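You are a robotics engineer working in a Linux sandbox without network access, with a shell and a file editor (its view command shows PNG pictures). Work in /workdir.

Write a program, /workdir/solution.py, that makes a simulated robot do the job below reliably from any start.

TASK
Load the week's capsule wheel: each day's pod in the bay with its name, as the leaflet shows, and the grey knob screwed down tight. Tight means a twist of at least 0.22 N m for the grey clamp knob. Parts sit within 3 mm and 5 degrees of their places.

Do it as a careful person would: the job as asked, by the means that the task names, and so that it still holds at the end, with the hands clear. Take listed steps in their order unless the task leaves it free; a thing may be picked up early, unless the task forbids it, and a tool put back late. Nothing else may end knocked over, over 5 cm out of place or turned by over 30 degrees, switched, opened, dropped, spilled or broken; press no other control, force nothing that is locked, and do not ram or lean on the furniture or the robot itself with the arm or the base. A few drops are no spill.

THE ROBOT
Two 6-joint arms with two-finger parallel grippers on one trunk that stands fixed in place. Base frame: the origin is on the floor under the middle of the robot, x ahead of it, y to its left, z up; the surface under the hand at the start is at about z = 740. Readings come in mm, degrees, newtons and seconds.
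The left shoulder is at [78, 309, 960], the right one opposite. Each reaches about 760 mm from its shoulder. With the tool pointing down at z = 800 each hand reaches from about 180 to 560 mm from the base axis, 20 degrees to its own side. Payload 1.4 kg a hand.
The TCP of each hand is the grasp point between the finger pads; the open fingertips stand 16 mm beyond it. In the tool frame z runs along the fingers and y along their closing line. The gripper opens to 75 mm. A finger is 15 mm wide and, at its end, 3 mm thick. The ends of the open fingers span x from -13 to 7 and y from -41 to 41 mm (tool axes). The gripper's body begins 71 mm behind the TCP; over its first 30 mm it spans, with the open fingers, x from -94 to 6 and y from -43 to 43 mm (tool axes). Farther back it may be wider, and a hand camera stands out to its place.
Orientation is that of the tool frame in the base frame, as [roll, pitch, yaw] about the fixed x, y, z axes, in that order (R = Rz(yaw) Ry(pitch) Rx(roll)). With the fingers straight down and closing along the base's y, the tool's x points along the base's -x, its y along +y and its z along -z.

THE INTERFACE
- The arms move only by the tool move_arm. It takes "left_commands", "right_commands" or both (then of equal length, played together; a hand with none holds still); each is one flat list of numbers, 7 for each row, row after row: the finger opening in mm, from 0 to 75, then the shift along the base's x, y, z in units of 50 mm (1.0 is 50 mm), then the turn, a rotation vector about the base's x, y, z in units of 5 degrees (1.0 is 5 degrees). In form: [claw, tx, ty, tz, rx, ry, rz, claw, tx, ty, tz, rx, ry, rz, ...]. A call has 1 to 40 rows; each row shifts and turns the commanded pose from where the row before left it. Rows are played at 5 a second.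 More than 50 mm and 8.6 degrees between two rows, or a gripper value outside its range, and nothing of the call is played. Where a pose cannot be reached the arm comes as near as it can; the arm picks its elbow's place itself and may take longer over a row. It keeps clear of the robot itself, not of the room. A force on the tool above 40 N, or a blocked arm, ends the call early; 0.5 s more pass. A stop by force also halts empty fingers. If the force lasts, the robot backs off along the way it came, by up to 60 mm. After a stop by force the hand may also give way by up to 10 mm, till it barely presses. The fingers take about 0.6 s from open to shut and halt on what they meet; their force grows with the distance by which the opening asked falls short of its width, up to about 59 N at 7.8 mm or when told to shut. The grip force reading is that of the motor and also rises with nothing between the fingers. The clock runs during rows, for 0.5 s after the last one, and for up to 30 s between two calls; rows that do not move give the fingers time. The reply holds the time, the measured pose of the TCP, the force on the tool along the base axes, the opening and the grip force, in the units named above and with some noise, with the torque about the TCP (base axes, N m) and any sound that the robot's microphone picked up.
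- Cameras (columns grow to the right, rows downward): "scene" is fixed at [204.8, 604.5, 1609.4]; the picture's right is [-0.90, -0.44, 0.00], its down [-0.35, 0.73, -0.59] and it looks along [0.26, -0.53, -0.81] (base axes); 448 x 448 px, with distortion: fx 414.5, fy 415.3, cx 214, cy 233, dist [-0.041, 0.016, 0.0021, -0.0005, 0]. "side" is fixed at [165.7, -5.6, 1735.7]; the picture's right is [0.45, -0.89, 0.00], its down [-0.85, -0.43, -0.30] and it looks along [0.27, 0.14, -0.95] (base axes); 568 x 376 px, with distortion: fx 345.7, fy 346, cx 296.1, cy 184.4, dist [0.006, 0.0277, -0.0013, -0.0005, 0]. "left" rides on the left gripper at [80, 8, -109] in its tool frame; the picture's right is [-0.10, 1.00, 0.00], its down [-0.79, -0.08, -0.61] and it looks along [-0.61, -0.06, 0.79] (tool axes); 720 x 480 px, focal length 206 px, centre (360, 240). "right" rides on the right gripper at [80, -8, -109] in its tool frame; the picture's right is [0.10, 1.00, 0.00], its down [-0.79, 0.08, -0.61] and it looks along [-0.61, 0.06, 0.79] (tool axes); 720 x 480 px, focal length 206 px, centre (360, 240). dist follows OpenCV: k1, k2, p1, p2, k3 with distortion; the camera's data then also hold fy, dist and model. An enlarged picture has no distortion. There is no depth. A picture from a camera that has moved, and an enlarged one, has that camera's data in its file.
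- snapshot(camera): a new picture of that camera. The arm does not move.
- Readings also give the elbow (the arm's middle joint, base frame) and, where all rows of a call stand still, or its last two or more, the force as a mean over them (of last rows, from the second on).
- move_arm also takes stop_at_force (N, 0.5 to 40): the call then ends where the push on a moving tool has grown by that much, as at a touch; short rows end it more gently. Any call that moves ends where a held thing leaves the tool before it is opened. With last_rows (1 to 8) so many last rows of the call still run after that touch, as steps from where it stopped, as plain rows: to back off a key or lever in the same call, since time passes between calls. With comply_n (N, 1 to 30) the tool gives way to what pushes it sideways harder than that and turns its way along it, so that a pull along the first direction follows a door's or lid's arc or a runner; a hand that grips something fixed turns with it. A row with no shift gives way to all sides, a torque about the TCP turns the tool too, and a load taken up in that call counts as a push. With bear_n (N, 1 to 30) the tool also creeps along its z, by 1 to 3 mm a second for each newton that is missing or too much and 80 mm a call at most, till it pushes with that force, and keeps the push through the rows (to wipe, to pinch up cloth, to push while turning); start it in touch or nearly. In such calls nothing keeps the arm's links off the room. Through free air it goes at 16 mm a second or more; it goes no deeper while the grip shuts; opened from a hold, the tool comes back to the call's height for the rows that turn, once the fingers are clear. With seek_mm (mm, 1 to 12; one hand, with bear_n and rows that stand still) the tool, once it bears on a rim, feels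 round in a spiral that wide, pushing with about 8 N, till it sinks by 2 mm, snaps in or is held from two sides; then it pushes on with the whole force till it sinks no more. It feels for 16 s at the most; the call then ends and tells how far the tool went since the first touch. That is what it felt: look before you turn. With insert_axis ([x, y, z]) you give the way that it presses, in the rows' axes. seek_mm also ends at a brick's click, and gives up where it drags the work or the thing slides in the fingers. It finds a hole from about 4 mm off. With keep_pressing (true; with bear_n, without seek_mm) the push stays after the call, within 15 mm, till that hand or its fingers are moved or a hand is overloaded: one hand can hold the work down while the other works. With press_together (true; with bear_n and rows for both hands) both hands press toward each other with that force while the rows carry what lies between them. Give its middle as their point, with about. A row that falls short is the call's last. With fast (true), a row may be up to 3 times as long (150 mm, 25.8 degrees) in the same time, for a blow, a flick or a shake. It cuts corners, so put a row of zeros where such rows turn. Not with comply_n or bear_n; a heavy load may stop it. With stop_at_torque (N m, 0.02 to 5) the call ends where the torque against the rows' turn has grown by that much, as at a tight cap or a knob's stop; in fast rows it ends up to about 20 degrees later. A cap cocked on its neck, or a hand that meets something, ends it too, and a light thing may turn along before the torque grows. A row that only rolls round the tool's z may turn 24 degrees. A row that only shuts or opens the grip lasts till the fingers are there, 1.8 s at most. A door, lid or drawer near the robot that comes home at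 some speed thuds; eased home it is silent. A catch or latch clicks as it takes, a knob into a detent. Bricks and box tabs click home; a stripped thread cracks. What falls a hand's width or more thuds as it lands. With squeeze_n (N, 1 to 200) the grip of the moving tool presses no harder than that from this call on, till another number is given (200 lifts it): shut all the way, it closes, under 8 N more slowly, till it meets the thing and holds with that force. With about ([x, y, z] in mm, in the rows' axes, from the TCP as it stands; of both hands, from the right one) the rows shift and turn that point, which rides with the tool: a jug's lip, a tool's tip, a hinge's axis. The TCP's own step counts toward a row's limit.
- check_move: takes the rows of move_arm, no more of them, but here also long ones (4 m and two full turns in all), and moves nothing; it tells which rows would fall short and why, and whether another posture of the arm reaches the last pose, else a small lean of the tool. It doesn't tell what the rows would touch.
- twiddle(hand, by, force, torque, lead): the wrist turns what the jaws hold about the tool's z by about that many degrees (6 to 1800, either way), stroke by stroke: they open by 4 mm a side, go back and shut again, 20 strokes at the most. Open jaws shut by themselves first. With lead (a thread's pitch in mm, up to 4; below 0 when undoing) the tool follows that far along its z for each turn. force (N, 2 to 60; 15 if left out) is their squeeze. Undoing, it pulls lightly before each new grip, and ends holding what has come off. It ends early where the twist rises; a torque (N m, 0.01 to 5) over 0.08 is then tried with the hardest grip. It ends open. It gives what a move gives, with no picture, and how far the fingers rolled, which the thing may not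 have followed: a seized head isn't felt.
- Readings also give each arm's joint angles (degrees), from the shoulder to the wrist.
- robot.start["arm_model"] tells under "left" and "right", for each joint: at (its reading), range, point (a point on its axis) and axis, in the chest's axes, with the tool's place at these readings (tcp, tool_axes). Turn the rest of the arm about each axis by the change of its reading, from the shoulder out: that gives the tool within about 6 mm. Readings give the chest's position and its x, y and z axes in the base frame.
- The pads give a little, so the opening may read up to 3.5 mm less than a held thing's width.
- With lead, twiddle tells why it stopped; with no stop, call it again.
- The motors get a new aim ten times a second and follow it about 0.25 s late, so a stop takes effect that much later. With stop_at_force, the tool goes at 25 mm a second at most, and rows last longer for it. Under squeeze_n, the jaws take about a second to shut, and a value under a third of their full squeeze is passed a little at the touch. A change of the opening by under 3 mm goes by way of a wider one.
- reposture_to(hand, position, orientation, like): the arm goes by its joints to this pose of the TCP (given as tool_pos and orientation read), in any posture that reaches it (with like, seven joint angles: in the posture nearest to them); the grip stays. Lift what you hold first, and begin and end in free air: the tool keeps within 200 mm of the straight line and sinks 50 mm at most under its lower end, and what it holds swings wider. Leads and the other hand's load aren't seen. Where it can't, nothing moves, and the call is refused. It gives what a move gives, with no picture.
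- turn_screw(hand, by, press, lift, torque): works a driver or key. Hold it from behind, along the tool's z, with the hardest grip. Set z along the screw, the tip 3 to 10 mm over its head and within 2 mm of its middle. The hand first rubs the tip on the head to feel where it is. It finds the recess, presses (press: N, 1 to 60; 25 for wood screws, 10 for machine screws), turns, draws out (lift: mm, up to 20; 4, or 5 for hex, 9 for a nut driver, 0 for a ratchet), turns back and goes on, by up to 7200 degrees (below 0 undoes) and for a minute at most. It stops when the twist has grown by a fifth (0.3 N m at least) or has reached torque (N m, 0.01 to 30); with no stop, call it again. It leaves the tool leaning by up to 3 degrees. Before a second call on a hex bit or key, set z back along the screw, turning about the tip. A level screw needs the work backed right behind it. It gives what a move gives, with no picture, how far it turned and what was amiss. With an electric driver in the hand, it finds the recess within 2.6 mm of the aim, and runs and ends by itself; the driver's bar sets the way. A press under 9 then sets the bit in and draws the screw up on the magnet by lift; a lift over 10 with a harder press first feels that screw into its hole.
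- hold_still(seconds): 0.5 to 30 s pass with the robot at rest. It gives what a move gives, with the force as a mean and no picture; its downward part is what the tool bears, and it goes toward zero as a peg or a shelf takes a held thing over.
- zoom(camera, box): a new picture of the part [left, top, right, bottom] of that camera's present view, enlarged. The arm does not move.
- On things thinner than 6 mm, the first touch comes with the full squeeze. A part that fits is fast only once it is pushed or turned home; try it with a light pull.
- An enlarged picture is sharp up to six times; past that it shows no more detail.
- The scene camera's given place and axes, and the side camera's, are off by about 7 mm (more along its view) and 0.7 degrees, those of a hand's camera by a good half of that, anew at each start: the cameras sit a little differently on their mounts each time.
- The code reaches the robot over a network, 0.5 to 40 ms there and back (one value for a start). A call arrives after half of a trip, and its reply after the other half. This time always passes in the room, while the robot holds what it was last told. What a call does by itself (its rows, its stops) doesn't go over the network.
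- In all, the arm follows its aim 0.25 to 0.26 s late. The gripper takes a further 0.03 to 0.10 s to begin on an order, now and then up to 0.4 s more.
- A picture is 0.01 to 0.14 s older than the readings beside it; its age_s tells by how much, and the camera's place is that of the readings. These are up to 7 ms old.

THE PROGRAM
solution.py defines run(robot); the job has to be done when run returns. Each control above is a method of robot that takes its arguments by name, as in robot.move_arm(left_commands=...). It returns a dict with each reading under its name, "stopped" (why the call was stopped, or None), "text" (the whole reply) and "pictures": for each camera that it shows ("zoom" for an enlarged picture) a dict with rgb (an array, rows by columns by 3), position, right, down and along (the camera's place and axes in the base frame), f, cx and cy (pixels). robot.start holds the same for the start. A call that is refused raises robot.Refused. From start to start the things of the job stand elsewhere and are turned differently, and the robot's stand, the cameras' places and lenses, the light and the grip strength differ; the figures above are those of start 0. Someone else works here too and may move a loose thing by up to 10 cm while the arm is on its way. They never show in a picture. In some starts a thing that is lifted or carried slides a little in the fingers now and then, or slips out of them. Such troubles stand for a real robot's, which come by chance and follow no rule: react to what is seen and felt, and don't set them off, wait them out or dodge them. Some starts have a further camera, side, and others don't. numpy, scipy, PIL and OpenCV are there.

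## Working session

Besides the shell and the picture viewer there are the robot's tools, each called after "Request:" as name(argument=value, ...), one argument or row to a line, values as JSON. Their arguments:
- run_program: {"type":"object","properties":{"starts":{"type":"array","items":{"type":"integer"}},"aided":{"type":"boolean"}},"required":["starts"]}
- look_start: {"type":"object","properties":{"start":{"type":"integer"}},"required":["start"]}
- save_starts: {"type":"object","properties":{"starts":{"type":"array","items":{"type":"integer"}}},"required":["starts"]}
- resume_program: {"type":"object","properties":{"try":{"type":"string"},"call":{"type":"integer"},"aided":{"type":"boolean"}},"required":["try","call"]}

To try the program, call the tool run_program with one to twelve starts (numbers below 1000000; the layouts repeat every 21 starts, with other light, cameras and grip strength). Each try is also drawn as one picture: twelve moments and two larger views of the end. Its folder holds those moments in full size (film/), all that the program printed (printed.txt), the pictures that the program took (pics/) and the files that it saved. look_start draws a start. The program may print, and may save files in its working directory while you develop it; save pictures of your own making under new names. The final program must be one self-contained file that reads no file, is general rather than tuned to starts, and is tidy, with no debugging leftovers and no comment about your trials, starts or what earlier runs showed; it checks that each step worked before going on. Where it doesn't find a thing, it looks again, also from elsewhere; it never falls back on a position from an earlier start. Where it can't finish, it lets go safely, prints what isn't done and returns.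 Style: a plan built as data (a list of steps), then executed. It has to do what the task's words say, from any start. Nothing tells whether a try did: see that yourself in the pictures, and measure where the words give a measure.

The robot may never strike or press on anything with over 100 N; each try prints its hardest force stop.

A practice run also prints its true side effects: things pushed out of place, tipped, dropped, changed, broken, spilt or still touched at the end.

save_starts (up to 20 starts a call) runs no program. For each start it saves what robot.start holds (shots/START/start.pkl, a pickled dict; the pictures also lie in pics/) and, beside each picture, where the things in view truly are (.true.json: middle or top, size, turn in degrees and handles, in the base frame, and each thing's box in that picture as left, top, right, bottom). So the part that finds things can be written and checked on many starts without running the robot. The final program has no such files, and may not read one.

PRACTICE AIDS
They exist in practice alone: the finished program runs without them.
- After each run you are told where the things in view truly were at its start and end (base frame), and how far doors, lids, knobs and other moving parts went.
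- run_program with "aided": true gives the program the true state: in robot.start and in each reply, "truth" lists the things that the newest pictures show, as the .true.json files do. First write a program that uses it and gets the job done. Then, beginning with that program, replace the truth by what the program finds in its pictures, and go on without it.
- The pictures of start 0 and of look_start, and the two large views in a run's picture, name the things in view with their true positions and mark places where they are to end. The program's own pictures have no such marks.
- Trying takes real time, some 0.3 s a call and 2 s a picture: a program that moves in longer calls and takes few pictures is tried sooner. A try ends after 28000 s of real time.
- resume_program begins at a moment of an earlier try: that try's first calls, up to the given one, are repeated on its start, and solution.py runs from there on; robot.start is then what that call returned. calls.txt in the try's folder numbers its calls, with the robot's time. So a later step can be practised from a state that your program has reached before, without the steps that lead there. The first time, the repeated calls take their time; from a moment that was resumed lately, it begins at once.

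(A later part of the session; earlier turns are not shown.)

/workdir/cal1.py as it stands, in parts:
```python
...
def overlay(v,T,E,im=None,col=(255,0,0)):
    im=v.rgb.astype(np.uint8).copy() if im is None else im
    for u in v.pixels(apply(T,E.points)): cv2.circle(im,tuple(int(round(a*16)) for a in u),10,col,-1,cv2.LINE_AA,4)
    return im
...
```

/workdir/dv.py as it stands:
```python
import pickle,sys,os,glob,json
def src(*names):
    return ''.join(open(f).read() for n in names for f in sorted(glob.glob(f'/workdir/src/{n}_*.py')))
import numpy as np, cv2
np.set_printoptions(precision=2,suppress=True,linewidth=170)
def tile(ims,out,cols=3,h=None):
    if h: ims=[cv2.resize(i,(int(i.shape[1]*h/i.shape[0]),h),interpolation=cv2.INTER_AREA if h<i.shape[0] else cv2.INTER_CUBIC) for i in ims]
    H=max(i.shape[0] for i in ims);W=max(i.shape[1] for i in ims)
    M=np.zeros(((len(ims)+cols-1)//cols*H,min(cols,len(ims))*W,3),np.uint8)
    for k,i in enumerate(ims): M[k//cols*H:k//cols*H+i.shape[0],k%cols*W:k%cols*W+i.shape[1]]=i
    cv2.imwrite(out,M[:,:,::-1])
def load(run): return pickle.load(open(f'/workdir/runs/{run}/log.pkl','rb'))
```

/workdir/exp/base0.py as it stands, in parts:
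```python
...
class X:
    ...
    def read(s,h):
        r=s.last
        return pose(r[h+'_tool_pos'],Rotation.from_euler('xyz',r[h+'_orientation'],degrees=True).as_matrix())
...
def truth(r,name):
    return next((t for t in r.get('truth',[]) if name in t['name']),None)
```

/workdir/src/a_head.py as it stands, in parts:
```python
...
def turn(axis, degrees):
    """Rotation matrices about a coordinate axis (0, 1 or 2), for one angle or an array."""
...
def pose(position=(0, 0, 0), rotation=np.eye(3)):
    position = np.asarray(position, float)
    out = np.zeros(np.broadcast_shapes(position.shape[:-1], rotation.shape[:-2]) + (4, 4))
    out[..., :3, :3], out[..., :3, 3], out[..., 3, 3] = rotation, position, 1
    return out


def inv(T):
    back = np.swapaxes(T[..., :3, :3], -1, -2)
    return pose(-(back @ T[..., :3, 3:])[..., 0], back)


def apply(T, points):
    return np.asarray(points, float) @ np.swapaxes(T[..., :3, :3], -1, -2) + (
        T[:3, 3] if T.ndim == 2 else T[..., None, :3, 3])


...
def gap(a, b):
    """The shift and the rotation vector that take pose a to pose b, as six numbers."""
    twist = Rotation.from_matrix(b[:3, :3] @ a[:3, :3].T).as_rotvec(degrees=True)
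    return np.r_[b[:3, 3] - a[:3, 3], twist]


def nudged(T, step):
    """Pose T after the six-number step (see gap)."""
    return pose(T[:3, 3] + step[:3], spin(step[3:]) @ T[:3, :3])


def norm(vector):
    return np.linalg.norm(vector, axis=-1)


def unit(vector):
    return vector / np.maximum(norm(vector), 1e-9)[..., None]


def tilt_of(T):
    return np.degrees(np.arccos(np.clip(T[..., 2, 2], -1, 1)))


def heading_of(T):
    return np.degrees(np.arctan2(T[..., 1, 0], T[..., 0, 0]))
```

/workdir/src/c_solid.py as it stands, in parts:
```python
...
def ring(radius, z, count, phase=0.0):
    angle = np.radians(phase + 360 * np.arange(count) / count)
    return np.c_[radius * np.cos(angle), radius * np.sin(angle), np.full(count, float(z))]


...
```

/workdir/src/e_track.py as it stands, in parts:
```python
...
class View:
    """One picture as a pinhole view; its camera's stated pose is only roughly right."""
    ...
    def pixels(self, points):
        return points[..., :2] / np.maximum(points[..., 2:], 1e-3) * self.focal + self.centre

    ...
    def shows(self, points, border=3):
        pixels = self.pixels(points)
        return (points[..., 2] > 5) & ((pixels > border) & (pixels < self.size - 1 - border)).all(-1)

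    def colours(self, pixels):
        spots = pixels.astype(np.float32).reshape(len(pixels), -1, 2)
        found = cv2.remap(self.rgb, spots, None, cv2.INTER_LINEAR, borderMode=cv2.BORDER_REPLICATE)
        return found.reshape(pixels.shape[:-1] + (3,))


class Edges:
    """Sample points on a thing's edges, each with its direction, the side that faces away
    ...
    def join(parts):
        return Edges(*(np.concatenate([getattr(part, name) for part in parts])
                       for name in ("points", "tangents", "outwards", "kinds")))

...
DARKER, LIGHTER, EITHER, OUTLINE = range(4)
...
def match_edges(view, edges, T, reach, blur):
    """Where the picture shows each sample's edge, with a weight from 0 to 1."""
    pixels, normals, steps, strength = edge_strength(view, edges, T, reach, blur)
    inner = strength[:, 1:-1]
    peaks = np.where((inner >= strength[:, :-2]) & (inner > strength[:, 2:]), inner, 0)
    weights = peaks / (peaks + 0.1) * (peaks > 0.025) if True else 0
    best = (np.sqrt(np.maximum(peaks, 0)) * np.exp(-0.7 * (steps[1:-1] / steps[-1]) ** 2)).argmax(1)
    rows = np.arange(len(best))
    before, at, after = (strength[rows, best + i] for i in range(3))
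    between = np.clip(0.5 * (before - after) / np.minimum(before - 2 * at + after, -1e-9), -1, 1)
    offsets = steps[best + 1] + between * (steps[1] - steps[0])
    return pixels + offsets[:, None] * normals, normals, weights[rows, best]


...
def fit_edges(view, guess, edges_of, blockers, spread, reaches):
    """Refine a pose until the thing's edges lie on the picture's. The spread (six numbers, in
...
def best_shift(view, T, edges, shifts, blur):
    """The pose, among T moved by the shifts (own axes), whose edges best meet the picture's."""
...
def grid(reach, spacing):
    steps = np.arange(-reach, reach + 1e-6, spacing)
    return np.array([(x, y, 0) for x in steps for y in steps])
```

```bash
cd /workdir; python3 - <<'E'
s=open('src/e_track.py').read()
s=s.replace("    weights = peaks / (peaks + 0.1) * (peaks > 0.025) if True else 0\n","    weights = peaks / (peaks + 0.1) * (peaks > 0.025)\n")
open('src/e_track.py','w').write(s)
E
cat > cal3.py <<'E'
from dv import *
exec(src('a','b','c','e'))
from cal1 import overlay
P=dict(lo=32.45,sh=13.2,d=20.,h=14.,rh=1.2,rv=2.0)
def pod_edges(eye,P=P,inner=True):
    C=np.array([(P['d'],-P['lo']),(P['d'],P['lo']),(-P['d'],P['sh']),(-P['d'],-P['sh'])])
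    C=np.c_[C,np.zeros(4)]; up=np.array([0,0,1.])
    T=unit(np.roll(C,-1,0)-C); N=np.cross(T,up); parts=[]
    def add(a,b,n1,n2,r,n,inset):
        t=unit(b-a); pts=np.linspace(a+t*inset,b-t*inset,n)-r*(n1+n2)/(1+n1@n2); ray=unit(eye-pts.mean(0)); f1,f2=n1@ray,n2@ray
        if f1*f2<0:
            o=unit(np.cross(t,ray)); o*=np.sign(o@(n1+n2)); parts.append(Edges(pts+r*o,t,o,OUTLINE))
        elif inner and min(f1,f2)>0.25: parts.append(Edges(pts+r*unit(n1+n2),t,n2-n1,EITHER)[::2])
    for i,n in enumerate((28,19,10,19)):
        for s in(1,-1): add(C[i]+s*P['h']*up,C[(i+1)%4]+s*P['h']*up,s*up,N[i],P['rh'],n,4)
        add(C[i]-P['h']*up,C[i]+P['h']*up,N[i-1],N[i],P['rv'],11,3)
    return Edges.join(parts)
HUES={'red':(3,14,.45),'orange':(25,10,.52),'yellow':(50,12,.5),'green':(130,30,.3),'blue':(218,14,.45),'purple':(272,24,.3),'pink':(330,19,.18)}
def mask_of(v,white,col):
    hsv=cv2.cvtColor(cv2.GaussianBlur(v.rgb,(0,0),1)/np.float32(white*255),cv2.COLOR_RGB2HSV); h,w,s=HUES[col]
    return ((np.abs((hsv[...,0]-h+180)%360-180)<w)&(hsv[...,1]>s)&(hsv[...,2]>.1)).astype(np.uint8)
def attitudes():
    out=[];cost=[]
    slant=90+180/7
    for face,tilts in((np.eye(3),(0,10,20,30)),(turn(1,90),(0,15)),(turn(1,-90),(0,)),(turn(1,90)@turn(2,slant),(0,15))):
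        for t in tilts:
            for d in (np.arange(0,360,30 if t>15 else 45) if t else [0]):
                out.append(turn(2,np.arange(0,360,5))@turn(2,d)@turn(1,t)@turn(2,-d)@face); cost+= [0.15*(t>0)+0.15*(face[2,2]<.5)]*72
    return np.concatenate(out),np.array(cost)
ATT,ACOST=attitudes()
CORN=np.array([(x,s*y,z) for x,y in((18.3,29.8),(-18.3,12.1)) for s in(1,-1) for z in(12.3,-12.3)])
def guesses(v,C,contour,D):
    rays=v.rays(contour); mid=unit(rays.mean(0)); B=Rotation.align_vectors([mid],[[0,0,1]])[0].as_matrix()
    f=rays@B; f=f[:,:2]/f[:,2:]*D; U=ring(1,0,36)[:,:2]; h=(f@U.T).max(0)
    R=B.T@C[:3,:3].T@ATT; q=CORN@R.transpose(0,2,1); m=((q[...,:2]/(1+q[...,2:]/D))@U.T).max(1)+1.7
    K=np.eye(36)-U@U.T/18; hk=h@K; mk=m@K; s=(mk@hk)/(mk*mk).sum(1); r=np.sqrt(((hk-s[:,None]*mk)**2).mean(1))
    sh=(h-s[:,None]*m)@U/18; pos=np.c_[sh,np.full(len(s),D)]/s[:,None]@B.T
    T=pose(pos,B@R); cost=r+ACOST+3*np.abs(np.log(s)); out=[]
    for i in np.argsort(cost)[:400]:
        if all(norm(gap(T[i],t)[3:])>22 for t,_ in out): out.append((T[i],cost[i]))
        if len(out)==5: break
    return out
def white_of(v,Wc):
    q=apply(inv(v.stated),Wc+np.r_[ring(85,-14,40),ring(55,-14,30)]); c=v.colours(v.pixels(q[v.shows(q)])); c=c[(c.max(1)<250)&(c.min(1)>.6*c.max(1))]; c=c[c.sum(1)>np.median(c.sum(1))]; w=np.median(c,0); return w/w.max()
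if __name__=='__main__':
    out=[];ims=[]
    for r in('007_start4','007_start19','007_start6','007_start8'):
        tr={t['name']:t for t in pickle.load(open(f'runs/{r}/truth.pkl','rb'))}; L=load(r); white={}
        for e in L:
            v=View(e['pic'])
            if e['tag']=='over':
                if e['cam'] in('left','right'): white[e['cam']]=white_of(v,np.array(tr['pod wheel']['centre']))
                continue
            if 'pod' not in e['tag']: continue
            m=mask_of(v,white[e['cam']],e['tag'].split()[0]); cs=cv2.findContours(m,cv2.RETR_EXTERNAL,cv2.CHAIN_APPROX_SIMPLE)[0]
            if not cs: continue
            c=cv2.convexHull(max(cs,key=cv2.contourArea))[:,0]; ray=v.stated[:3,:3]@v.rays(c.mean(0)); D=(760-v.stated[2,3])/ray[2]
            res=[]
            for T,cost in guesses(v,v.stated,c,D):
                f=fit_edges(v,T,pod_edges,[],[10,10,10,6,6,6],(4,3,2,1.5,1.2)); res.append((f.share,cost,f))
            b=max(res,key=lambda a:a[0]-.1*a[1]); f=b[2]; W=v.stated@f.pose; t=tr[e['tag']]
            print(r[4:],e['tag'][:6],[(round(float(a),2),round(float(b),1)) for a,b,_ in res],W[:3,3]-t['centre'],round((heading_of(W)-t['yaw']+90+180)%360-180),round(tilt_of(W)),t['tilt'])
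            ims.append(overlay(v,f.pose,pod_edges(inv(f.pose)[:3,3]),col=(0,255,255))[60:420,160:560])
            if f.share>.75: out.append((v,f.pose))
    keys=['lo','sh','h','rh','rv']
    for it in range(5):
        H=np.zeros((len(keys),)*2);g=np.zeros(len(keys));new=[];ms=[]
        for v,T in out:
            T=fit_edges(v,T,pod_edges,[],[20,20,20,8,8,8],(1.5,1.2)).pose; new.append((v,T))
            eye=inv(T)[:3,3]; E=pod_edges(eye)
            found,n,w=match_edges(v,E,T,1.5,0.15); u=v.pixels(apply(T,E.points)); m=((found-u)*n).sum(1)
            J=[((v.pixels(apply(T@nudged(np.eye(4),d*.01),E.points))-u)*n).sum(1)*100 for d in np.eye(6)]
            for k in keys:
                G2=dict(P);G2[k]+=.001
                J.append(((v.pixels(apply(T,pod_edges(eye,G2).points))-u)*n).sum(1)*1000)
            J=np.array(J).T; w=w/(1+(m/1.0)**2)**2; A=J.T@(J*w[:,None]); b=J.T@(w*m); ms.append(np.median(np.abs(m)))
            K=A[6:,:6]@np.linalg.inv(A[:6,:6]); H+=A[6:,6:]-K@A[:6,6:]; g+=b[6:]-K@b[:6]
        out=new
        for k,x in zip(keys,np.linalg.solve(H,g)): P[k]+=x
        print({k:round(float(x),2) for k,x in P.items()},np.mean(ms))
    tile(ims[::2],'v/a.png',7,250)
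E
python3 cal3.py
```

```text
start4 green  [(0.63, 1.2), (0.7, 1.3), (0.81, 1.4), (0.68, 1.4), (0.66, 1.6)] [ 7.16  0.49 -6.44] 7 29 12
start4 green  [(0.82, 0.9), (0.74, 1.0), (0.77, 1.5), (0.57, 1.6), (0.89, 1.6)] [ 12.28   7.3  -10.83] 5 19 12
start4 orange [(0.85, 0.5), (0.69, 1.2), (0.46, 1.5), (0.68, 1.9), (0.54, 2.0)] [5.27 0.62 2.07] 1 3 0
start4 orange [(0.66, 1.5), (0.57, 1.7), (0.5, 1.9), (0.45, 2.0), (0.46, 2.0)] [ 60.96 -32.06   1.42] -10 3 0
start4 purple [(0.67, 1.1), (0.87, 1.2), (0.65, 1.4), (0.69, 1.4), (0.63, 1.4)] [ 3.93  3.54 -0.81] 0 4 0
start4 purple [(0.89, 2.0), (0.47, 2.3), (0.38, 2.7), (0.69, 2.8), (0.41, 2.9)] [4.55 0.58 1.95] 0 1 0
start4 blue f [(0.58, 2.2), (0.45, 2.4), (0.41, 2.5), (0.36, 2.6), (0.38, 2.6)] [-1.9   4.85 -2.06] 5 27 0
start4 blue f [(0.93, 0.9), (0.62, 1.3), (0.64, 1.4), (0.88, 1.4), (0.5, 2.0)] [-4.93  0.32 -4.68] -5 1 0
start4 yellow [(0.87, 1.0), (0.53, 1.8), (0.6, 1.8), (0.58, 2.0), (0.59, 2.0)] [ 1.06  2.49 -3.94] -10 30 27
start4 yellow [(0.92, 0.8), (0.65, 1.4), (0.5, 1.7), (0.64, 1.9), (0.43, 2.2)] [-1.31  2.97 -1.85] -9 29 27
start4 red mo [(0.81, 0.6), (0.8, 1.9), (0.67, 2.0), (0.68, 2.5), (0.74, 2.6)] [ 2.58  4.76 -3.17] -4 3 0
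start4 red mo [(0.88, 0.4), (0.69, 1.6), (0.76, 2.3), (0.76, 2.4), (0.62, 2.7)] [ 0.11  4.85 -4.36] -4 2 0
start4 pink s [(0.9, 0.7), (0.74, 1.1), (0.86, 1.4), (0.64, 1.5), (0.87, 1.7)] [-4.29 -3.53 -1.92] -4 3 0
start4 pink s [(0.87, 0.7), (0.71, 1.6), (0.73, 1.7), (0.72, 1.8), (0.57, 2.4)] [-1.23  1.88 -3.25] -4 2 0
start19 green  [(0.89, 0.9), (0.66, 1.0), (0.74, 1.3), (0.78, 1.6), (0.63, 2.0)] [-4.63 -0.9   0.09] 0 1 0
start19 green  [(0.81, 0.4), (0.49, 1.8), (0.63, 2.2), (0.35, 2.5), (0.53, 2.9)] [-3.29  2.04 -1.03] 0 1 0
start19 orange [(0.88, 0.6), (0.6, 1.8), (0.61, 1.8), (0.6, 1.9), (0.49, 2.0)] [-4.34  4.84 -0.59] -1 3 0
start19 orange [(0.92, 0.6), (0.95, 1.2), (0.92, 1.4), (0.68, 1.7), (0.69, 2.1)] [-4.03 -0.57  0.46] 0 3 0
start19 purple [(0.9, 0.7), (0.9, 0.7), (0.85, 1.7), (0.85, 1.7), (0.55, 2.0)] [-3.64  6.88 -0.61] -88 90 90
start19 purple [(0.89, 0.9), (0.89, 0.9), (0.61, 1.9), (0.47, 1.9), (0.33, 2.0)] [-4.53  5.64 -1.4 ] -10 88 90
start19 red mo [(0.7, 1.1), (0.71, 1.4), (0.84, 1.5), (0.82, 1.7), (0.5, 1.9)] [ -1.81  13.48 -12.33] -5 30 0
start19 red mo [(0.87, 0.8), (0.88, 1.5), (0.52, 1.5), (0.92, 1.6), (0.88, 1.6)] [-4.43  7.26 -5.91] -5 20 0
start19 blue f [(0.84, 0.8), (0.7, 2.0), (0.71, 2.1), (0.59, 2.5), (0.65, 2.6)] [2.81 5.41 0.16] -3 6 0
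start19 blue f [(0.97, 0.6), (0.74, 1.3), (0.54, 1.5), (0.68, 1.7), (0.67, 1.9)] [ 1.17  0.45 -0.35] -5 5 0
start19 yellow [(0.94, 0.8), (0.67, 1.4), (0.55, 1.6), (0.64, 1.6), (0.69, 1.6)] [-2.79  2.66  3.91] -5 1 0
start19 yellow [(0.86, 0.8), (0.85, 1.1), (0.47, 1.3), (0.86, 1.4), (0.5, 1.8)] [ 1.96  7.57 -4.61] -6 28 0
start19 pink s [(0.88, 1.0), (0.85, 2.0), (0.76, 2.2), (0.62, 2.3), (0.56, 2.4)] [ 1.26 -4.1   3.36] -4 3 0
start19 pink s [(0.66, 0.7), (0.71, 1.2), (0.56, 1.7), (0.78, 1.9), (0.58, 1.9)] [-13.3   -9.28   6.4 ] 172 22 0
start6 blue f [(0.93, 1.0), (0.78, 1.4), (0.64, 1.4), (0.72, 1.8), (0.67, 2.2)] [  5.25   6.13 -10.28] 9 30 0
start6 blue f [(0.4, 1.4), (0.59, 1.5), (0.61, 1.6), (0.76, 1.7), (0.58, 1.8)] [3.12 8.32 0.19] -1 19 0
start6 yellow [(0.88, 0.7), (0.9, 1.4), (0.88, 1.4), (0.5, 1.7), (0.53, 2.0)] [-1.29  2.52 -6.82] 1 2 0
start6 yellow [(0.9, 0.4), (0.71, 1.3), (0.73, 1.7), (0.38, 1.8), (0.88, 2.1)] [-1.5   4.59 -4.8 ] 2 2 0
start6 green  [(0.95, 0.8), (0.43, 1.7), (0.67, 2.0), (0.54, 2.1), (0.94, 2.3)] [ -0.81  -2.27 -10.11] 2 2 0
start6 green  [(0.64, 1.6), (0.94, 1.7), (0.62, 1.7), (0.46, 2.2), (0.58, 2.4)] [-22.95  -6.12 -24.76] 3 7 0
start6 purple [(0.77, 1.7), (0.39, 2.1), (0.3, 2.5), (0.34, 2.7), (0.35, 2.8)] [-3.37 -3.2  -9.25] 3 18 18
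start6 purple [(0.88, 0.9), (0.71, 1.5), (0.7, 1.6), (0.6, 1.8), (0.53, 2.1)] [-4.11 -5.89 -7.52] 2 18 18
start6 orange [(0.85, 1.0), (0.78, 1.8), (0.86, 2.4), (0.49, 2.4), (0.46, 2.7)] [-2.22 -5.45 -8.01] 2 2 0
start6 orange [(0.89, 0.8), (0.71, 1.2), (0.64, 1.3), (0.7, 1.4), (0.71, 1.7)] [-5.45 -5.25 -4.4 ] 2 2 0
start6 pink s [(1.0, 0.6), (0.66, 1.0), (0.95, 1.1), (0.97, 1.1), (0.48, 1.8)] [ 4.8  13.02 -5.68] 0 19 13
start6 pink s [(0.8, 1.2), (0.95, 1.8), (0.64, 2.1), (0.62, 2.7), (0.62, 3.4)] [ 6.19  7.27 13.7 ] 0 16 13
start6 red mo [(0.85, 2.1), (0.55, 2.4), (0.64, 2.7), (0.46, 2.7), (0.72, 2.9)] [ 2.69 25.08 23.49] -3 5 0
start6 red mo [(0.85, 1.2), (0.69, 1.5), (0.74, 1.6), (0.65, 1.6), (0.65, 1.8)] [  6.07  30.43 -13.2 ] -1 31 0
start8 yellow [(0.87, 0.5), (0.88, 1.1), (0.47, 1.7), (0.54, 1.8), (0.81, 2.5)] [ 4.53 -4.09 -2.95] -2 5 0
start8 yellow [(0.9, 0.9), (0.49, 2.0), (0.9, 2.2), (0.67, 2.5), (0.46, 2.7)] [ 8.37 -6.93  2.48] -1 3 0
start8 purple [(0.91, 1.0), (0.93, 1.2), (0.92, 1.5), (0.5, 1.6), (0.62, 2.0)] [ -0.58 -16.34 -12.52] -1 31 0
start8 purple [(0.83, 1.3), (0.64, 1.3), (0.57, 1.6), (0.86, 1.7), (0.55, 1.9)] [ -3.71 -10.03  -6.23] -1 6 0
start8 green  [(0.9, 1.3), (0.68, 1.4), (0.82, 1.5), (0.83, 1.7), (0.53, 1.9)] [-0.31 -6.7  -8.  ] 0 3 0
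start8 green  [(0.79, 0.7), (0.84, 1.1), (0.69, 1.5), (0.47, 2.0), (0.61, 2.1)] [ 2.17 -8.37 -6.15] -6 9 0
start8 orange [(0.8, 1.0), (0.73, 1.3), (0.82, 1.7), (0.71, 1.8), (0.45, 2.6)] [ 3.83 -0.27 -2.65] -4 16 14
start8 orange [(0.44, 1.6), (0.52, 2.2), (0.49, 2.6), (0.39, 2.7), (0.42, 2.8)] [ 2.23 -5.15  9.03] 10 10 14
start8 pink s [(0.9, 0.8), (0.63, 1.1), (0.62, 1.4), (0.69, 1.6), (0.69, 1.8)] [-2.9   2.09 -0.43] -3 1 0
start8 pink s [(0.9, 1.1), (0.91, 1.7), (0.54, 1.8), (0.65, 1.8), (0.64, 2.0)] [-4.17  0.68  0.67] -2 3 0
start8 blue f [(0.9, 0.6), (0.62, 2.0), (0.89, 2.2), (0.46, 2.7), (0.46, 2.7)] [-1.01  2.46 -1.37] -2 2 0
start8 blue f [(0.93, 0.5), (0.56, 1.8), (0.83, 2.0), (0.62, 2.2), (0.46, 2.4)] [ 4.72  2.64 -0.42] -2 3 0
start8 red mo [(0.93, 0.7), (0.91, 2.0), (0.57, 2.1), (0.5, 2.1), (0.92, 2.3)] [-1.51 -1.26  0.49] -2 1 0
start8 red mo [(0.97, 0.5), (0.62, 1.0), (0.58, 1.5), (0.53, 1.8), (0.95, 2.6)] [-1.63  2.02 -0.67] -2 1 0
{'lo': 32.38, 'sh': 13.14, 'd': 20.0, 'h': 13.61, 'rh': 0.46, 'rv': 2.54} 0.29948127970872523
{'lo': 32.37, 'sh': 13.12, 'd': 20.0, 'h': 13.41, 'rh': 0.02, 'rv': 2.77} 0.2806242456668455
{'lo': 32.36, 'sh': 13.11, 'd': 20.0, 'h': 13.26, 'rh': -0.29, 'rv': 2.95} 0.252138149555562
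{'lo': 32.35, 'sh': 13.11, 'd': 20.0, 'h': 13.18, 'rh': -0.44, 'rv': 3.09} 0.2317815492597392
{'lo': 32.35, 'sh': 13.11, 'd': 20.0, 'h': 13.13, 'rh': -0.58, 'rv': 3.12} 0.2137943979282435
```

```bash
cd /workdir; cat > cal4.py <<'E'
from cal3 import *
import cal3
out=[]
for r in('007_start4','007_start19','007_start6','007_start8'):
    tr={t['name']:t for t in pickle.load(open(f'runs/{r}/truth.pkl','rb'))}; L=load(r); white={}
    for e in L:
        v=View(e['pic'])
        if e['tag']=='over':
            if e['cam'] in('left','right'): white[e['cam']]=white_of(v,np.array(tr['pod wheel']['centre']))
            continue
        if 'pod' not in e['tag']: continue
        m=mask_of(v,white[e['cam']],e['tag'].split()[0]); cs=cv2.findContours(m,cv2.RETR_EXTERNAL,cv2.CHAIN_APPROX_SIMPLE)[0]
        c=cv2.convexHull(max(cs,key=cv2.contourArea))[:,0]; ray=v.stated[:3,:3]@v.rays(c.mean(0)); D=(760-v.stated[2,3])/ray[2]
        t=tr[e['tag']]
        for T,cost in guesses(v,v.stated,c,D):
            f=fit_edges(v,T,pod_edges,[],[10,10,10,6,6,6],(4,3,2,1.5,1.2)); W=v.stated@f.pose
            if f.share>.8 and abs(tilt_of(W)-t['tilt'])<4.5 and abs((heading_of(W)-t['yaw']+270)%360-180)<11 and -unit(f.pose[:3,3])@f.pose[:3,2]<0.87:
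                out.append((v,f.pose,e['tag'])); break
print(len(out))
keys=['lo','sh','h','rv']
for rh in(0.8,1.2,1.6):
  P.update(rh=rh,h=14,rv=2.5)
  for it in range(8):
    H=np.zeros((len(keys),)*2);g=np.zeros(len(keys));new=[];ms=[]
    for v,T,tag in out:
        T=fit_edges(v,T,pod_edges,[],[20,20,20,8,8,8],(1.5,1.2)).pose; new.append((v,T,tag))
        eye=inv(T)[:3,3]; E=pod_edges(eye)
        found,n,w=match_edges(v,E,T,1.5,0.15); u=v.pixels(apply(T,E.points)); m=((found-u)*n).sum(1)
        J=[((v.pixels(apply(T@nudged(np.eye(4),d*.01),E.points))-u)*n).sum(1)*100 for d in np.eye(6)]
        for k in keys:
            G2=dict(P);G2[k]+=.001
            J.append(((v.pixels(apply(T,pod_edges(eye,G2).points))-u)*n).sum(1)*1000)
        J=np.array(J).T; w=w/(1+(m/1.0)**2)**2; A=J.T@(J*w[:,None]); b=J.T@(w*m); ms.append([np.median(np.abs(m[E.kinds==OUTLINE])),np.median(np.abs(m[E.kinds!=OUTLINE]))])
        K=A[6:,:6]@np.linalg.inv(A[:6,:6]); H+=A[6:,6:]-K@A[:6,6:]; g+=b[6:]-K@b[:6]
    out=new
    for k,x in zip(keys,np.linalg.solve(H,g)): P[k]+=x
  print({k:round(float(x),2) for k,x in P.items()},np.mean(ms,0))
ims=[]
for v,T,tag in out[:12:2]:
    u=v.pixels(T[:3,3]).astype(int); E=pod_edges(inv(T)[:3,3]); im=cv2.resize(v.rgb.astype(np.uint8),None,fx=2,fy=2,interpolation=cv2.INTER_CUBIC)
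    for p in v.pixels(apply(T,E.points)): cv2.circle(im,tuple(int(round((a*2+.5)*16)) for a in p),16,(0,255,255),-1,cv2.LINE_AA,4)
    ims.append(im[max(0,u[1]*2-250):u[1]*2+250,u[0]*2-270:u[0]*2+270])
tile(ims,'v/a.png',3)
E
python3 cal4.py
```

```text
23
{'lo': 32.4, 'sh': 13.1, 'd': 20.0, 'h': 13.45, 'rh': 0.8, 'rv': 3.99} [0.18  nan]
{'lo': 32.4, 'sh': 13.08, 'd': 20.0, 'h': 13.53, 'rh': 1.2, 'rv': 4.22} [0.18  nan]
{'lo': 32.41, 'sh': 13.07, 'd': 20.0, 'h': 13.61, 'rh': 1.6, 'rv': 4.44} [0.19  nan]
numpy/_core/fromnumeric.py:3860: RuntimeWarning: Mean of empty slice.
  return _methods._mean(a, axis=axis, dtype=dtype,
numpy/_core/_methods.py:144: RuntimeWarning: invalid value encountered in scalar divide
  ret = ret.dtype.type(ret / rcount)
```

View /workdir/v/a.png

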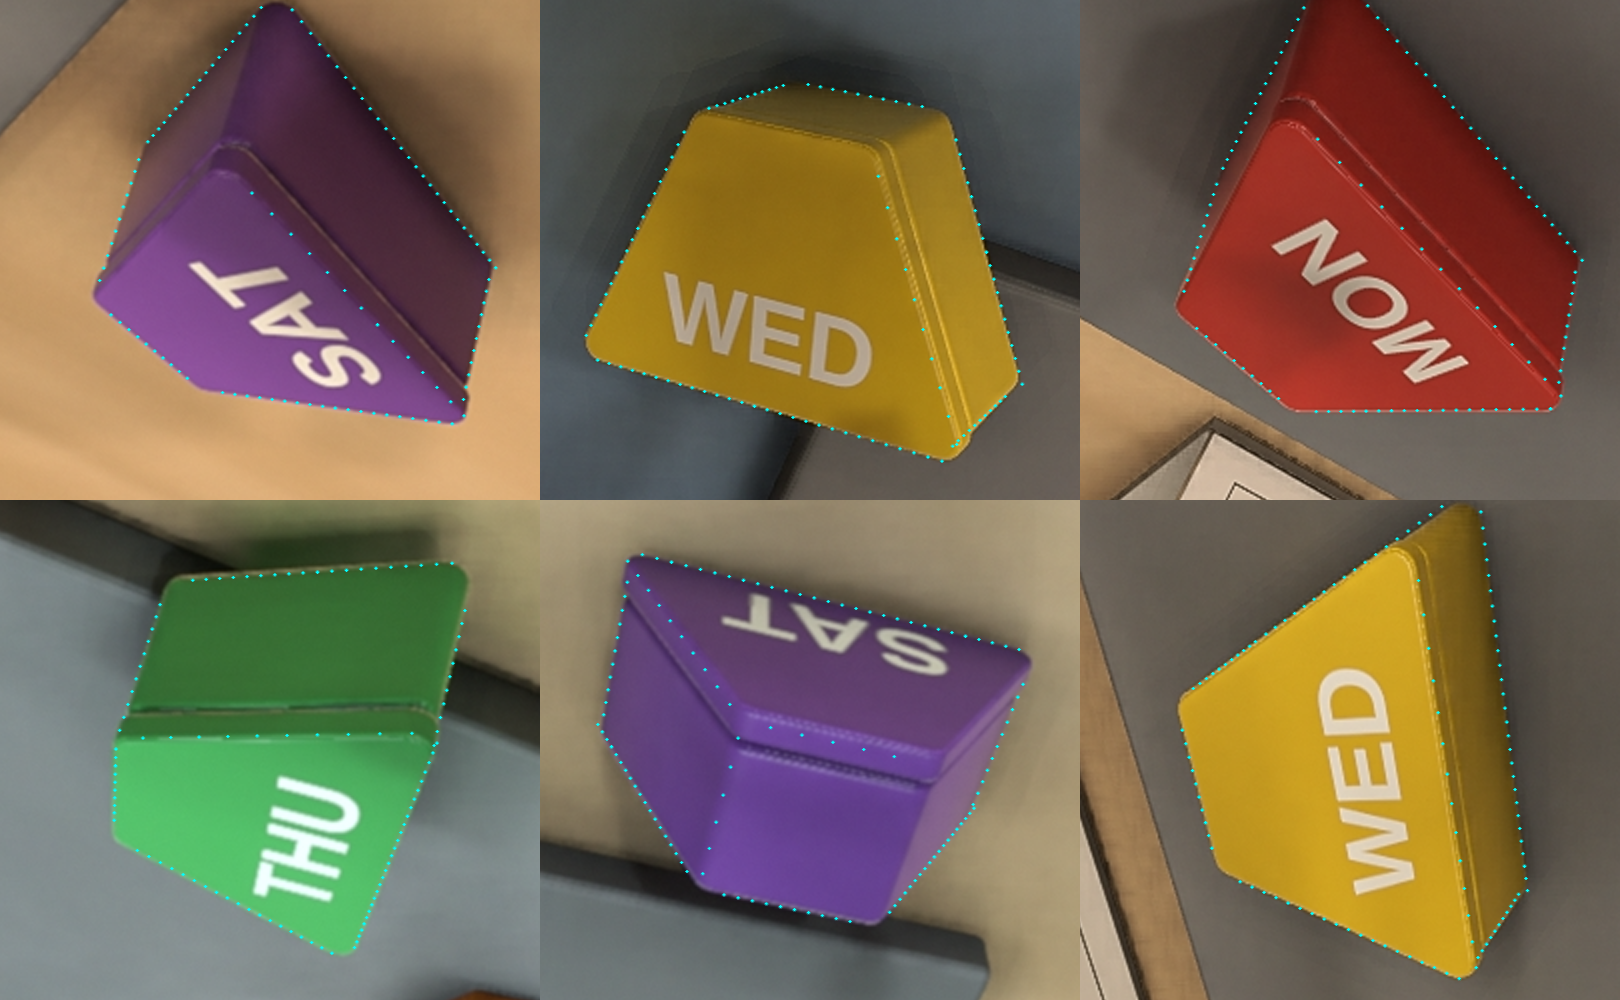

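```bash
cd /workdir; python3 - <<'E'
s=open('cal3.py').read()
s=s.replace("rv=2.0)","rv=2.5,b=0.5,rb=1.2)")
s=s.replace("def add(a,b,n1,n2,r,n,inset):","def add(a,b,n1,n2,r,n,inset,sh=0):").replace("-r*(n1+n2)/(1+n1@n2);","-r*(n1+n2)/(1+n1@n2)-sh;")
s=s.replace("N[i],P['rh'],n,4)","N[i],P['rh'] if s>0 else P['rb'],n,5,(s<0)*P['b']*N[i])").replace("C[i]+P['h']*up,N[i-1],N[i],P['rv'],11,3)","C[i]+10*up,N[i-1],N[i],P['rv'],11,2.5,P['b']*(N[i-1]+N[i])/(1+N[i-1]@N[i]))")
open('cal3.py','w').write(s)
s=open('cal4.py').read()
s=s.replace("keys=['lo','sh','h','rv']","keys=['lo','sh','b','rv','rb']").replace("if f.share>.8 and","if f.share>.8 and t['tilt']<50 and").replace("np.mean(ms,0)","np.nanmean(ms,0)")
open('cal4.py','w').write(s)
E
python3 cal4.py 2>/dev/null
cat > cal5.py <<'E'
from dv import *
exec(src('a','b','c','e'))
from cal1 import overlay
F=dict(t0=2.5,t1=8.5,x1=-4.5,sl=0.85,toe=0.,t2=20.,xf=6.5,zt=16.)
def finger_edges(g,F=F):
    parts=[]
    for s in(1,-1):
        p=lambda x,y,z:np.array([x,s*(g/2+y),z]); zt=F['zt']
        a,b=p(F['xf'],F['t0'],zt),p(F['xf'],F['t1'],-13)
        parts.append(Edges(np.linspace(a,b,24)[3:-2],unit(b-a),[0,s,0],LIGHTER))
        a,b=p(F['xf'],F['t1'],-13),p(F['xf'],F['t2'],-50)
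        parts.append(Edges(np.linspace(a,b,20)[3:],unit(b-a),[0,s,0],LIGHTER))
        a,b=p(F['xf'],0,zt),p(F['x1'],0,zt)
        parts.append(Edges(np.linspace(a,b,10)[2:-2],unit(b-a),[0,-s,0],LIGHTER))
        a,b=p(F['x1'],0,zt),p(F['x1']-F['sl']*40,F['toe'],-24)
        parts.append(Edges(np.linspace(a,b,24)[2:],unit(b-a),[0,-s,0],LIGHTER))
        a,b=p(F['xf']-.4,0,zt),p(F['xf']-.4,F['t0'],zt)
        parts.append(Edges(np.linspace(a,b,6)[1:-1]*1,unit(b-a),[0,0,1],LIGHTER))
    return Edges.join(parts)
out=[]
for s in range(21):
    d=pickle.load(open(f'shots/{s}/start.pkl','rb'))
    for h in('left','right'):
        T=pose(d[h+'_tool_pos'],Rotation.from_euler('xyz',d[h+'_orientation'],degrees=True).as_matrix()); v=View(d['pictures'][h]); out.append((v,inv(v.stated)@T,d[h+'_grip_width'],(s,h)))
for r in('006_start9','006_start30','006_start51','007_start4','007_start19','007_start6','007_start8'):
    for e in load(r)[4::3]:
        v=View(e['pic']); out.append((v,inv(v.stated)@e['read'][e['cam']],e['r'][e['cam']+'_grip_width'],(r,e['cam'])))
for e in load('005_start9'):
    pass
def run():
    res=[]
    for v,T,g,k in out:
        E=finger_edges(g); sh=np.array(list(itertools.product(np.arange(-12,13,2),np.arange(-8,9,1),np.arange(-12,13,2.))))
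        T1=best_shift(v,T,E,sh,1); f=fit_edges(v,T1,lambda e:E,[],[8,8,8,.4,.4,.4],(3,2,1.5,1)); res.append((v,f.pose,g,k,T,f))
    return res
res=run()
keys=['t0','t1','t2','x1','sl','toe']
for it in range(8):
    H=np.zeros((len(keys),)*2);gg=np.zeros(len(keys));new=[];ms=[]
    for v,T,g,k,T0,f in res:
        E=finger_edges(g); f=fit_edges(v,pose(T[:3,3],T0[:3,:3]),lambda e:E,[],[8,8,8,.4,.4,.4],(1.5,1)); T=f.pose; new.append((v,T,g,k,T0,f))
        keep=v.shows(apply(T,E.points)); E=E[keep]
        if f.share<.6: continue
        found,n,w=match_edges(v,E,T,1.2,0.15); u=v.pixels(apply(T,E.points)); m=((found-u)*n).sum(1)
        J=[((v.pixels(apply(T@nudged(np.eye(4),d*.01),E.points))-u)*n).sum(1)*100 for d in np.eye(6)[:3]]
        for kk in keys:
            G2=dict(F);G2[kk]+=.001
            J.append(((v.pixels(apply(T,finger_edges(g,G2)[keep].points))-u)*n).sum(1)*1000)
        J=np.array(J).T; w=w/(1+(m/1.0)**2)**2; A=J.T@(J*w[:,None]); b=J.T@(w*m); ms.append(np.median(np.abs(m)))
        K=A[3:,:3]@np.linalg.inv(A[:3,:3]); H+=A[3:,3:]-K@A[:3,3:]; gg+=b[3:]-K@b[:3]
    res=new
    for k,x in zip(keys,np.linalg.solve(H+np.eye(len(keys))*20,gg)): F[k]+=x
    print({k:round(float(x),2) for k,x in F.items()},np.mean(ms),len(ms))
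res=run()
D=np.array([gap(np.eye(4),inv(T0)@T) for v,T,g,k,T0,f in res]); print(D[:42].mean(0),D[:42].std(0),np.abs(D[:42]).max(0),[round(float(r[-1].share),1) for r in res[:42]])
for d,r in list(zip(D,res))[42:][:24]: print(r[3],d,round(r[-1].share,2))
tile([overlay(v,T,finger_edges(g))[150:,100:640] for v,T,g,k,T0,f in (res[43],res[50],res[64],res[70])],'v/a.png',2,520)
E
python3 cal5.py
```

```text
26
{'lo': 32.36, 'sh': 13.15, 'd': 20.0, 'h': 14.0, 'rh': 0.8, 'rv': 3.25, 'b': 0.43, 'rb': 2.35} [0.17 0.26]
{'lo': 32.36, 'sh': 13.14, 'd': 20.0, 'h': 14.0, 'rh': 1.2, 'rv': 3.25, 'b': 0.52, 'rb': 2.35} [0.18 0.27]
{'lo': 32.36, 'sh': 13.14, 'd': 20.0, 'h': 14.0, 'rh': 1.6, 'rv': 3.28, 'b': 0.59, 'rb': 2.35} [0.19 0.28]
{'t0': 2.45, 't1': 8.02, 'x1': -5.19, 'sl': 0.8, 'toe': 0.17, 't2': 21.44, 'xf': 6.5, 'zt': 16.0} 0.5848138845460007 78
{'t0': 2.4, 't1': 7.71, 'x1': -5.75, 'sl': 0.79, 'toe': 0.46, 't2': 22.39, 'xf': 6.5, 'zt': 16.0} 0.4363543713705184 83
{'t0': 2.34, 't1': 7.53, 'x1': -6.1, 'sl': 0.8, 'toe': 0.71, 't2': 22.74, 'xf': 6.5, 'zt': 16.0} 0.30691277252577437 83
{'t0': 2.3, 't1': 7.46, 'x1': -6.3, 'sl': 0.81, 'toe': 0.9, 't2': 22.96, 'xf': 6.5, 'zt': 16.0} 0.24439290924424267 83
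{'t0': 2.28, 't1': 7.44, 'x1': -6.41, 'sl': 0.82, 'toe': 1.05, 't2': 23.12, 'xf': 6.5, 'zt': 16.0} 0.21378079415803966 83
{'t0': 2.27, 't1': 7.45, 'x1': -6.47, 'sl': 0.82, 'toe': 1.17, 't2': 23.24, 'xf': 6.5, 'zt': 16.0} 0.1969391094094311 83
{'t0': 2.27, 't1': 7.47, 'x1': -6.51, 'sl': 0.83, 'toe': 1.25, 't2': 23.33, 'xf': 6.5, 'zt': 16.0} 0.1894106259906167 83
{'t0': 2.27, 't1': 7.48, 'x1': -6.53, 'sl': 0.83, 'toe': 1.3, 't2': 23.4, 'xf': 6.5, 'zt': 16.0} 0.18622830397932144 83
[-0.35  0.03 -1.55 -0.02 -0.14  0.01] [2.88 2.55 3.99 0.13 0.11 0.09] [6.93 4.83 9.2  0.38 0.34 0.21] [1.0, 1.0, 1.0, 1.0, 1.0, 1.0, 1.0, 1.0, 1.0, 1.0, 1.0, 1.0, 1.0, 1.0, 1.0, 1.0, 1.0, 1.0, 1.0, 1.0, 1.0, 1.0, 1.0, 1.0, 1.0, 1.0, 1.0, 1.0, 1.0, 1.0, 1.0, 1.0, 1.0, 1.0, 1.0, 1.0, 1.0, 1.0, 1.0, 1.0, 1.0, 1.0]
('006_start9', 'left') [ 0.47 -1.22 -1.77  0.19 -0.2  -0.18] 0.99
('006_start9', 'left') [ 1.28 -1.04 -1.49  0.07 -0.08 -0.2 ] 1.0
('006_start9', 'left') [ 1.44 -0.24 -1.59  0.19 -0.07 -0.17] 0.99
('006_start9', 'left') [ 0.85  0.06 -1.04  0.09 -0.09 -0.06] 0.98
('006_start9', 'left') [ 1.58 -0.41 -1.34  0.2  -0.07 -0.15] 0.99
('006_start9', 'left') [ 1.06 -1.28 -1.59  0.11 -0.18 -0.3 ] 0.96
('006_start30', 'left') [-4.73 -1.72  5.93  0.05 -0.23 -0.02] 0.99
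('006_start30', 'left') [-3.66 -1.53  5.61 -0.02 -0.17 -0.06] 0.99
('006_start30', 'left') [-3.6  -0.44  5.78  0.05 -0.12 -0.  ] 0.99
('006_start30', 'left') [-4.21 -0.17  5.95 -0.02 -0.16 -0.04] 0.98
('006_start30', 'left') [-3.52 -1.11  6.01  0.02 -0.18  0.04] 0.99
('006_start30', 'left') [-4.44 -2.17  5.67 -0.04 -0.18 -0.07] 0.96
('006_start51', 'left') [ 0.09  2.14 -4.24 -0.41  0.05  0.29] 1.0
('006_start51', 'left') [-0.69  2.74 -4.45 -0.42  0.14  0.22] 0.98
('006_start51', 'left') [-0.86  2.62 -4.38 -0.34  0.08  0.25] 1.0
('006_start51', 'left') [ 0.03  1.88 -4.49 -0.47  0.19  0.3 ] 0.99
('006_start51', 'left') [-0.58  1.18 -4.24 -0.39  0.09  0.28] 0.99
('007_start4', 'left') [ 3.06 -3.26 -1.22  0.26 -0.08 -0.26] 1.0
('007_start4', 'left') [ 1.61 -2.45 -1.39  0.28 -0.08 -0.25] 1.0
('007_start4', 'left') [ 1.4  -2.45 -1.25  0.3  -0.08 -0.26] 1.0
('007_start4', 'right') [ 0.75  1.21 -2.51 -0.14 -0.24 -0.11] 1.0
('007_start4', 'right') [ 1.28  1.46 -2.09 -0.17 -0.26 -0.08] 1.0
('007_start4', 'right') [ 0.59  1.36 -2.07 -0.12 -0.29 -0.08] 1.0
('007_start19', 'left') [ 4.52  5.   -4.5   0.42 -0.07 -0.28] 1.0
```

View /workdir/v/a.png

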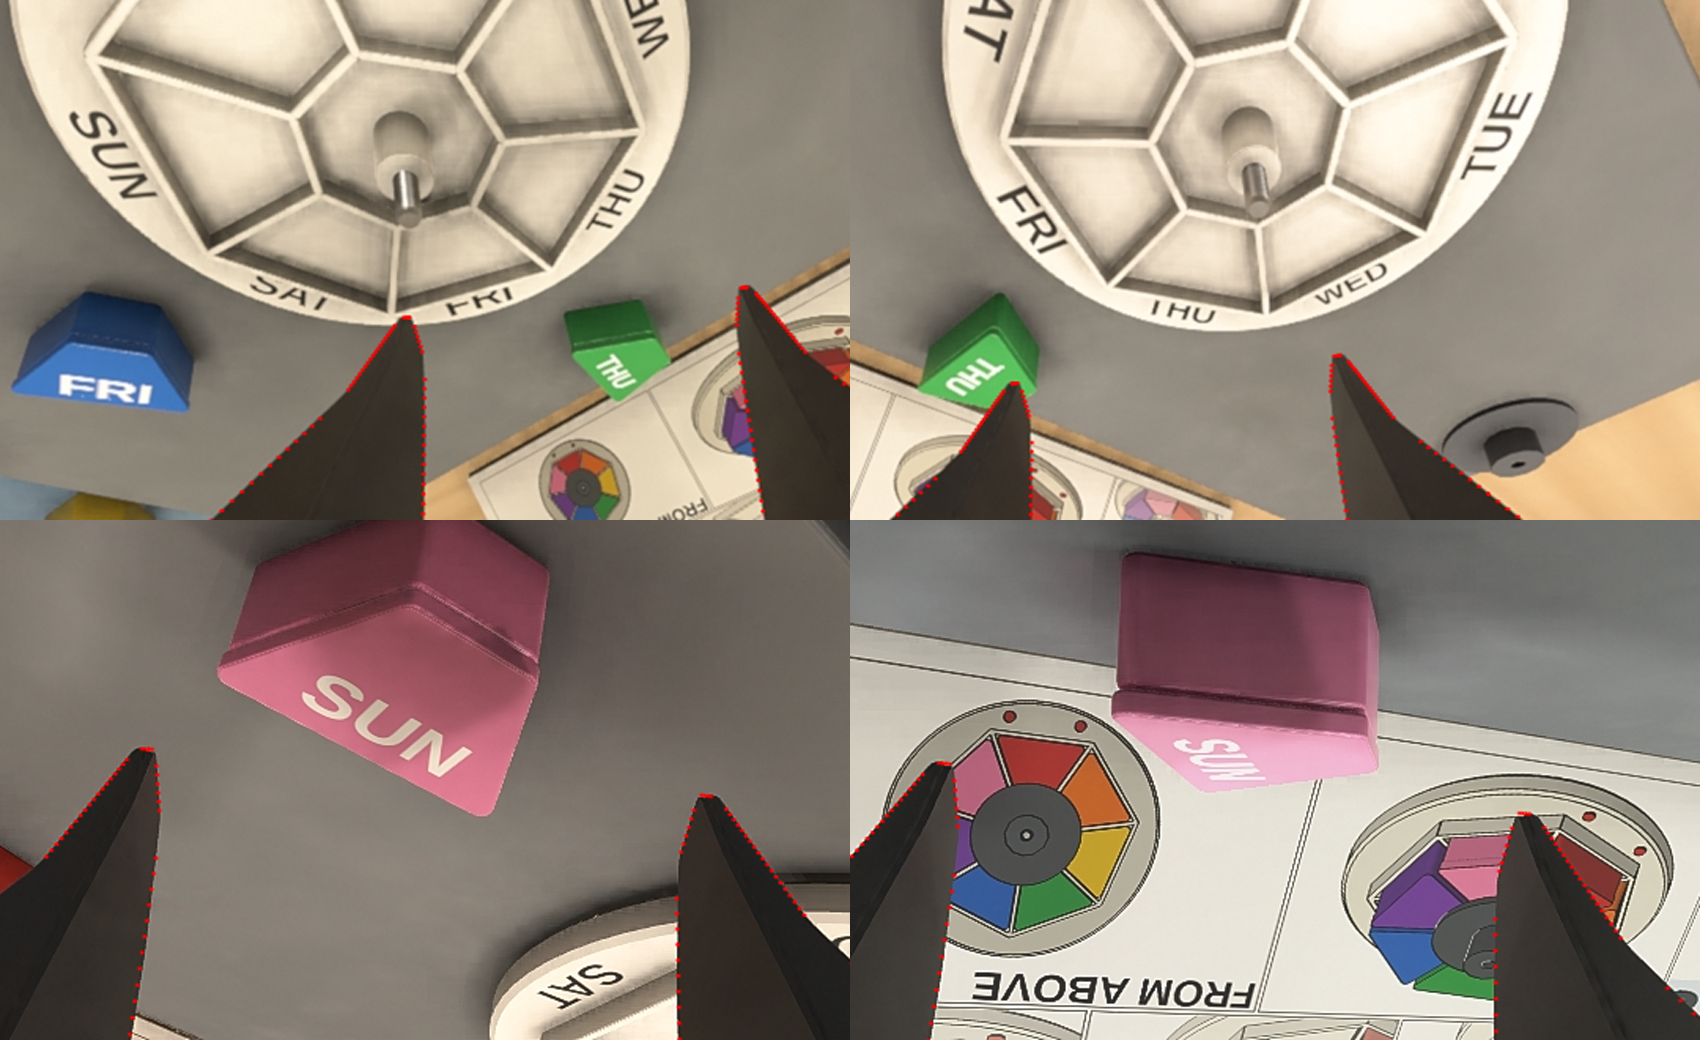

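```bash
cd /workdir; cat > cal6.py <<'E'
from dv import *
exec(src('a','b','c','e'))
from cal1 import overlay
K=dict(R=40.,zf=4.,rh=15.,zh=22.,ro=4.2)
def knob_edges(eye,K=K):
    out=ring(1,0,72); tan=np.cross([0,0,1],out); up=np.array([0,0,1.]); parts=[]
    near=((eye-out*40)*out).sum(1)>0.15*eye[2]
    parts.append(Edges(out*K['R']+up*K['zf'],tan,out,np.where(near,DARKER,EITHER)))
    near=((eye-out*15)*out).sum(1)>0.1*eye[2]
    parts.append(Edges(out*K['rh']+up*K['zh'],tan,out,np.where(near,DARKER,EITHER))[::2])
    parts.append(Edges(out*K['ro']+up*K['zh'],tan,-out,DARKER)[::4])
    if norm(eye[:2])>.3*eye[2]+15:
        for s in(1,-1):
            o=turn(2,s*np.degrees(np.arccos(15/norm(eye[:2]))))@unit(eye*[1,1,0])
            parts.append(Edges(o*K['rh']+np.outer(np.linspace(7,20,6),up),up,o,EITHER))
    return Edges.join(parts)
out=[];ims=[]
for r in('007_start4','007_start19','007_start6','007_start8'):
    tr={t['name']:t for t in pickle.load(open(f'runs/{r}/truth.pkl','rb'))}
    for e in load(r):
        if 'knob' in e['tag']:
            v=View(e['pic']); T=inv(v.stated)@pose(np.array(tr[e['tag']]['centre'])-[0,0,11])
            T1=best_shift(v,T,knob_edges(inv(T)[:3,3]),grid(30,1),.7); f=fit_edges(v,T1,knob_edges,[],[10,10,10,4,4,.01],(4,3,2,1.5,1.2)); print(f.share,gap(v.stated@T,v.stated@f.pose))
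            if f.share>.6: out.append((v,f.pose))
v=View(dict(json.load(open('runs/004_start9/pics/007_zoom.json')),rgb=cv2.imread('runs/004_start9/pics/007_zoom.png')[:,:,::-1])); T=inv(v.stated)@pose([590,492,752]);T1=best_shift(v,T,knob_edges(inv(T)[:3,3]),grid(30,1),.7); f=fit_edges(v,T1,knob_edges,[],[10,10,10,1,1,.01],(4,3,2,1.5,1.2)); print(f.share);out.append((v,f.pose))
keys=['zf','rh','ro']
for it in range(6):
    H=np.zeros((len(keys),)*2);g=np.zeros(len(keys));new=[];ms=[]
    for v,T in out:
        T=fit_edges(v,T,knob_edges,[],[20,20,20,3,3,.01],(1.5,1.2)).pose; new.append((v,T))
        eye=inv(T)[:3,3]; E=knob_edges(eye)
        found,n,w=match_edges(v,E,T,1.5,0.15); u=v.pixels(apply(T,E.points)); m=((found-u)*n).sum(1)
        J=[((v.pixels(apply(T@nudged(np.eye(4),d*.01),E.points))-u)*n).sum(1)*100 for d in np.eye(6)[:5]]
        for k in keys:
            G2=dict(K);G2[k]+=.001
            J.append(((v.pixels(apply(T,knob_edges(eye,G2).points))-u)*n).sum(1)*1000)
        J=np.array(J).T; w=w/(1+(m/1.0)**2)**2; A=J.T@(J*w[:,None]); b=J.T@(w*m); ms.append(np.median(np.abs(m)))
        KK=A[5:,:5]@np.linalg.inv(A[:5,:5]); H+=A[5:,5:]-KK@A[:5,5:]; g+=b[5:]-KK@b[:5]
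    out=new
    for k,x in zip(keys,np.linalg.solve(H,g)): K[k]+=x
print({k:round(float(x),2) for k,x in K.items()},np.mean(ms))
tile([overlay(v,T,knob_edges(inv(T)[:3,3])) for v,T in out[-6:]],'v/a.png',3,400)
E
python3 cal6.py
```

```text
0.9202898550724637 [-0.78  1.68  0.8  -0.54 -0.87  0.  ]
0.8043478260869565 [ 0.35 -2.32  2.56 -0.49 -1.15  0.  ]
0.8188405797101449 [-4.16 -5.59  2.74  0.33 -1.07 -0.  ]
0.152 [28.14 24.08  4.4  -0.44  2.62  0.  ]
0.2608695652173913 [ 11.02 -20.6    2.15  -1.27   1.15  -0.  ]
0.21739130434782608 [13.25 -8.98  1.26  0.5   1.61 -0.  ]
0.8478260869565217 [ 6.94  2.13  6.22  0.35 -1.55 -0.  ]
0.8623188405797102 [ 6.9   0.74 -2.12 -1.79 -1.8  -0.  ]
0.8260869565217391
{'R': 40.0, 'zf': 3.86, 'rh': 15.26, 'zh': 22.0, 'ro': 4.07} 0.25424780820806486
```

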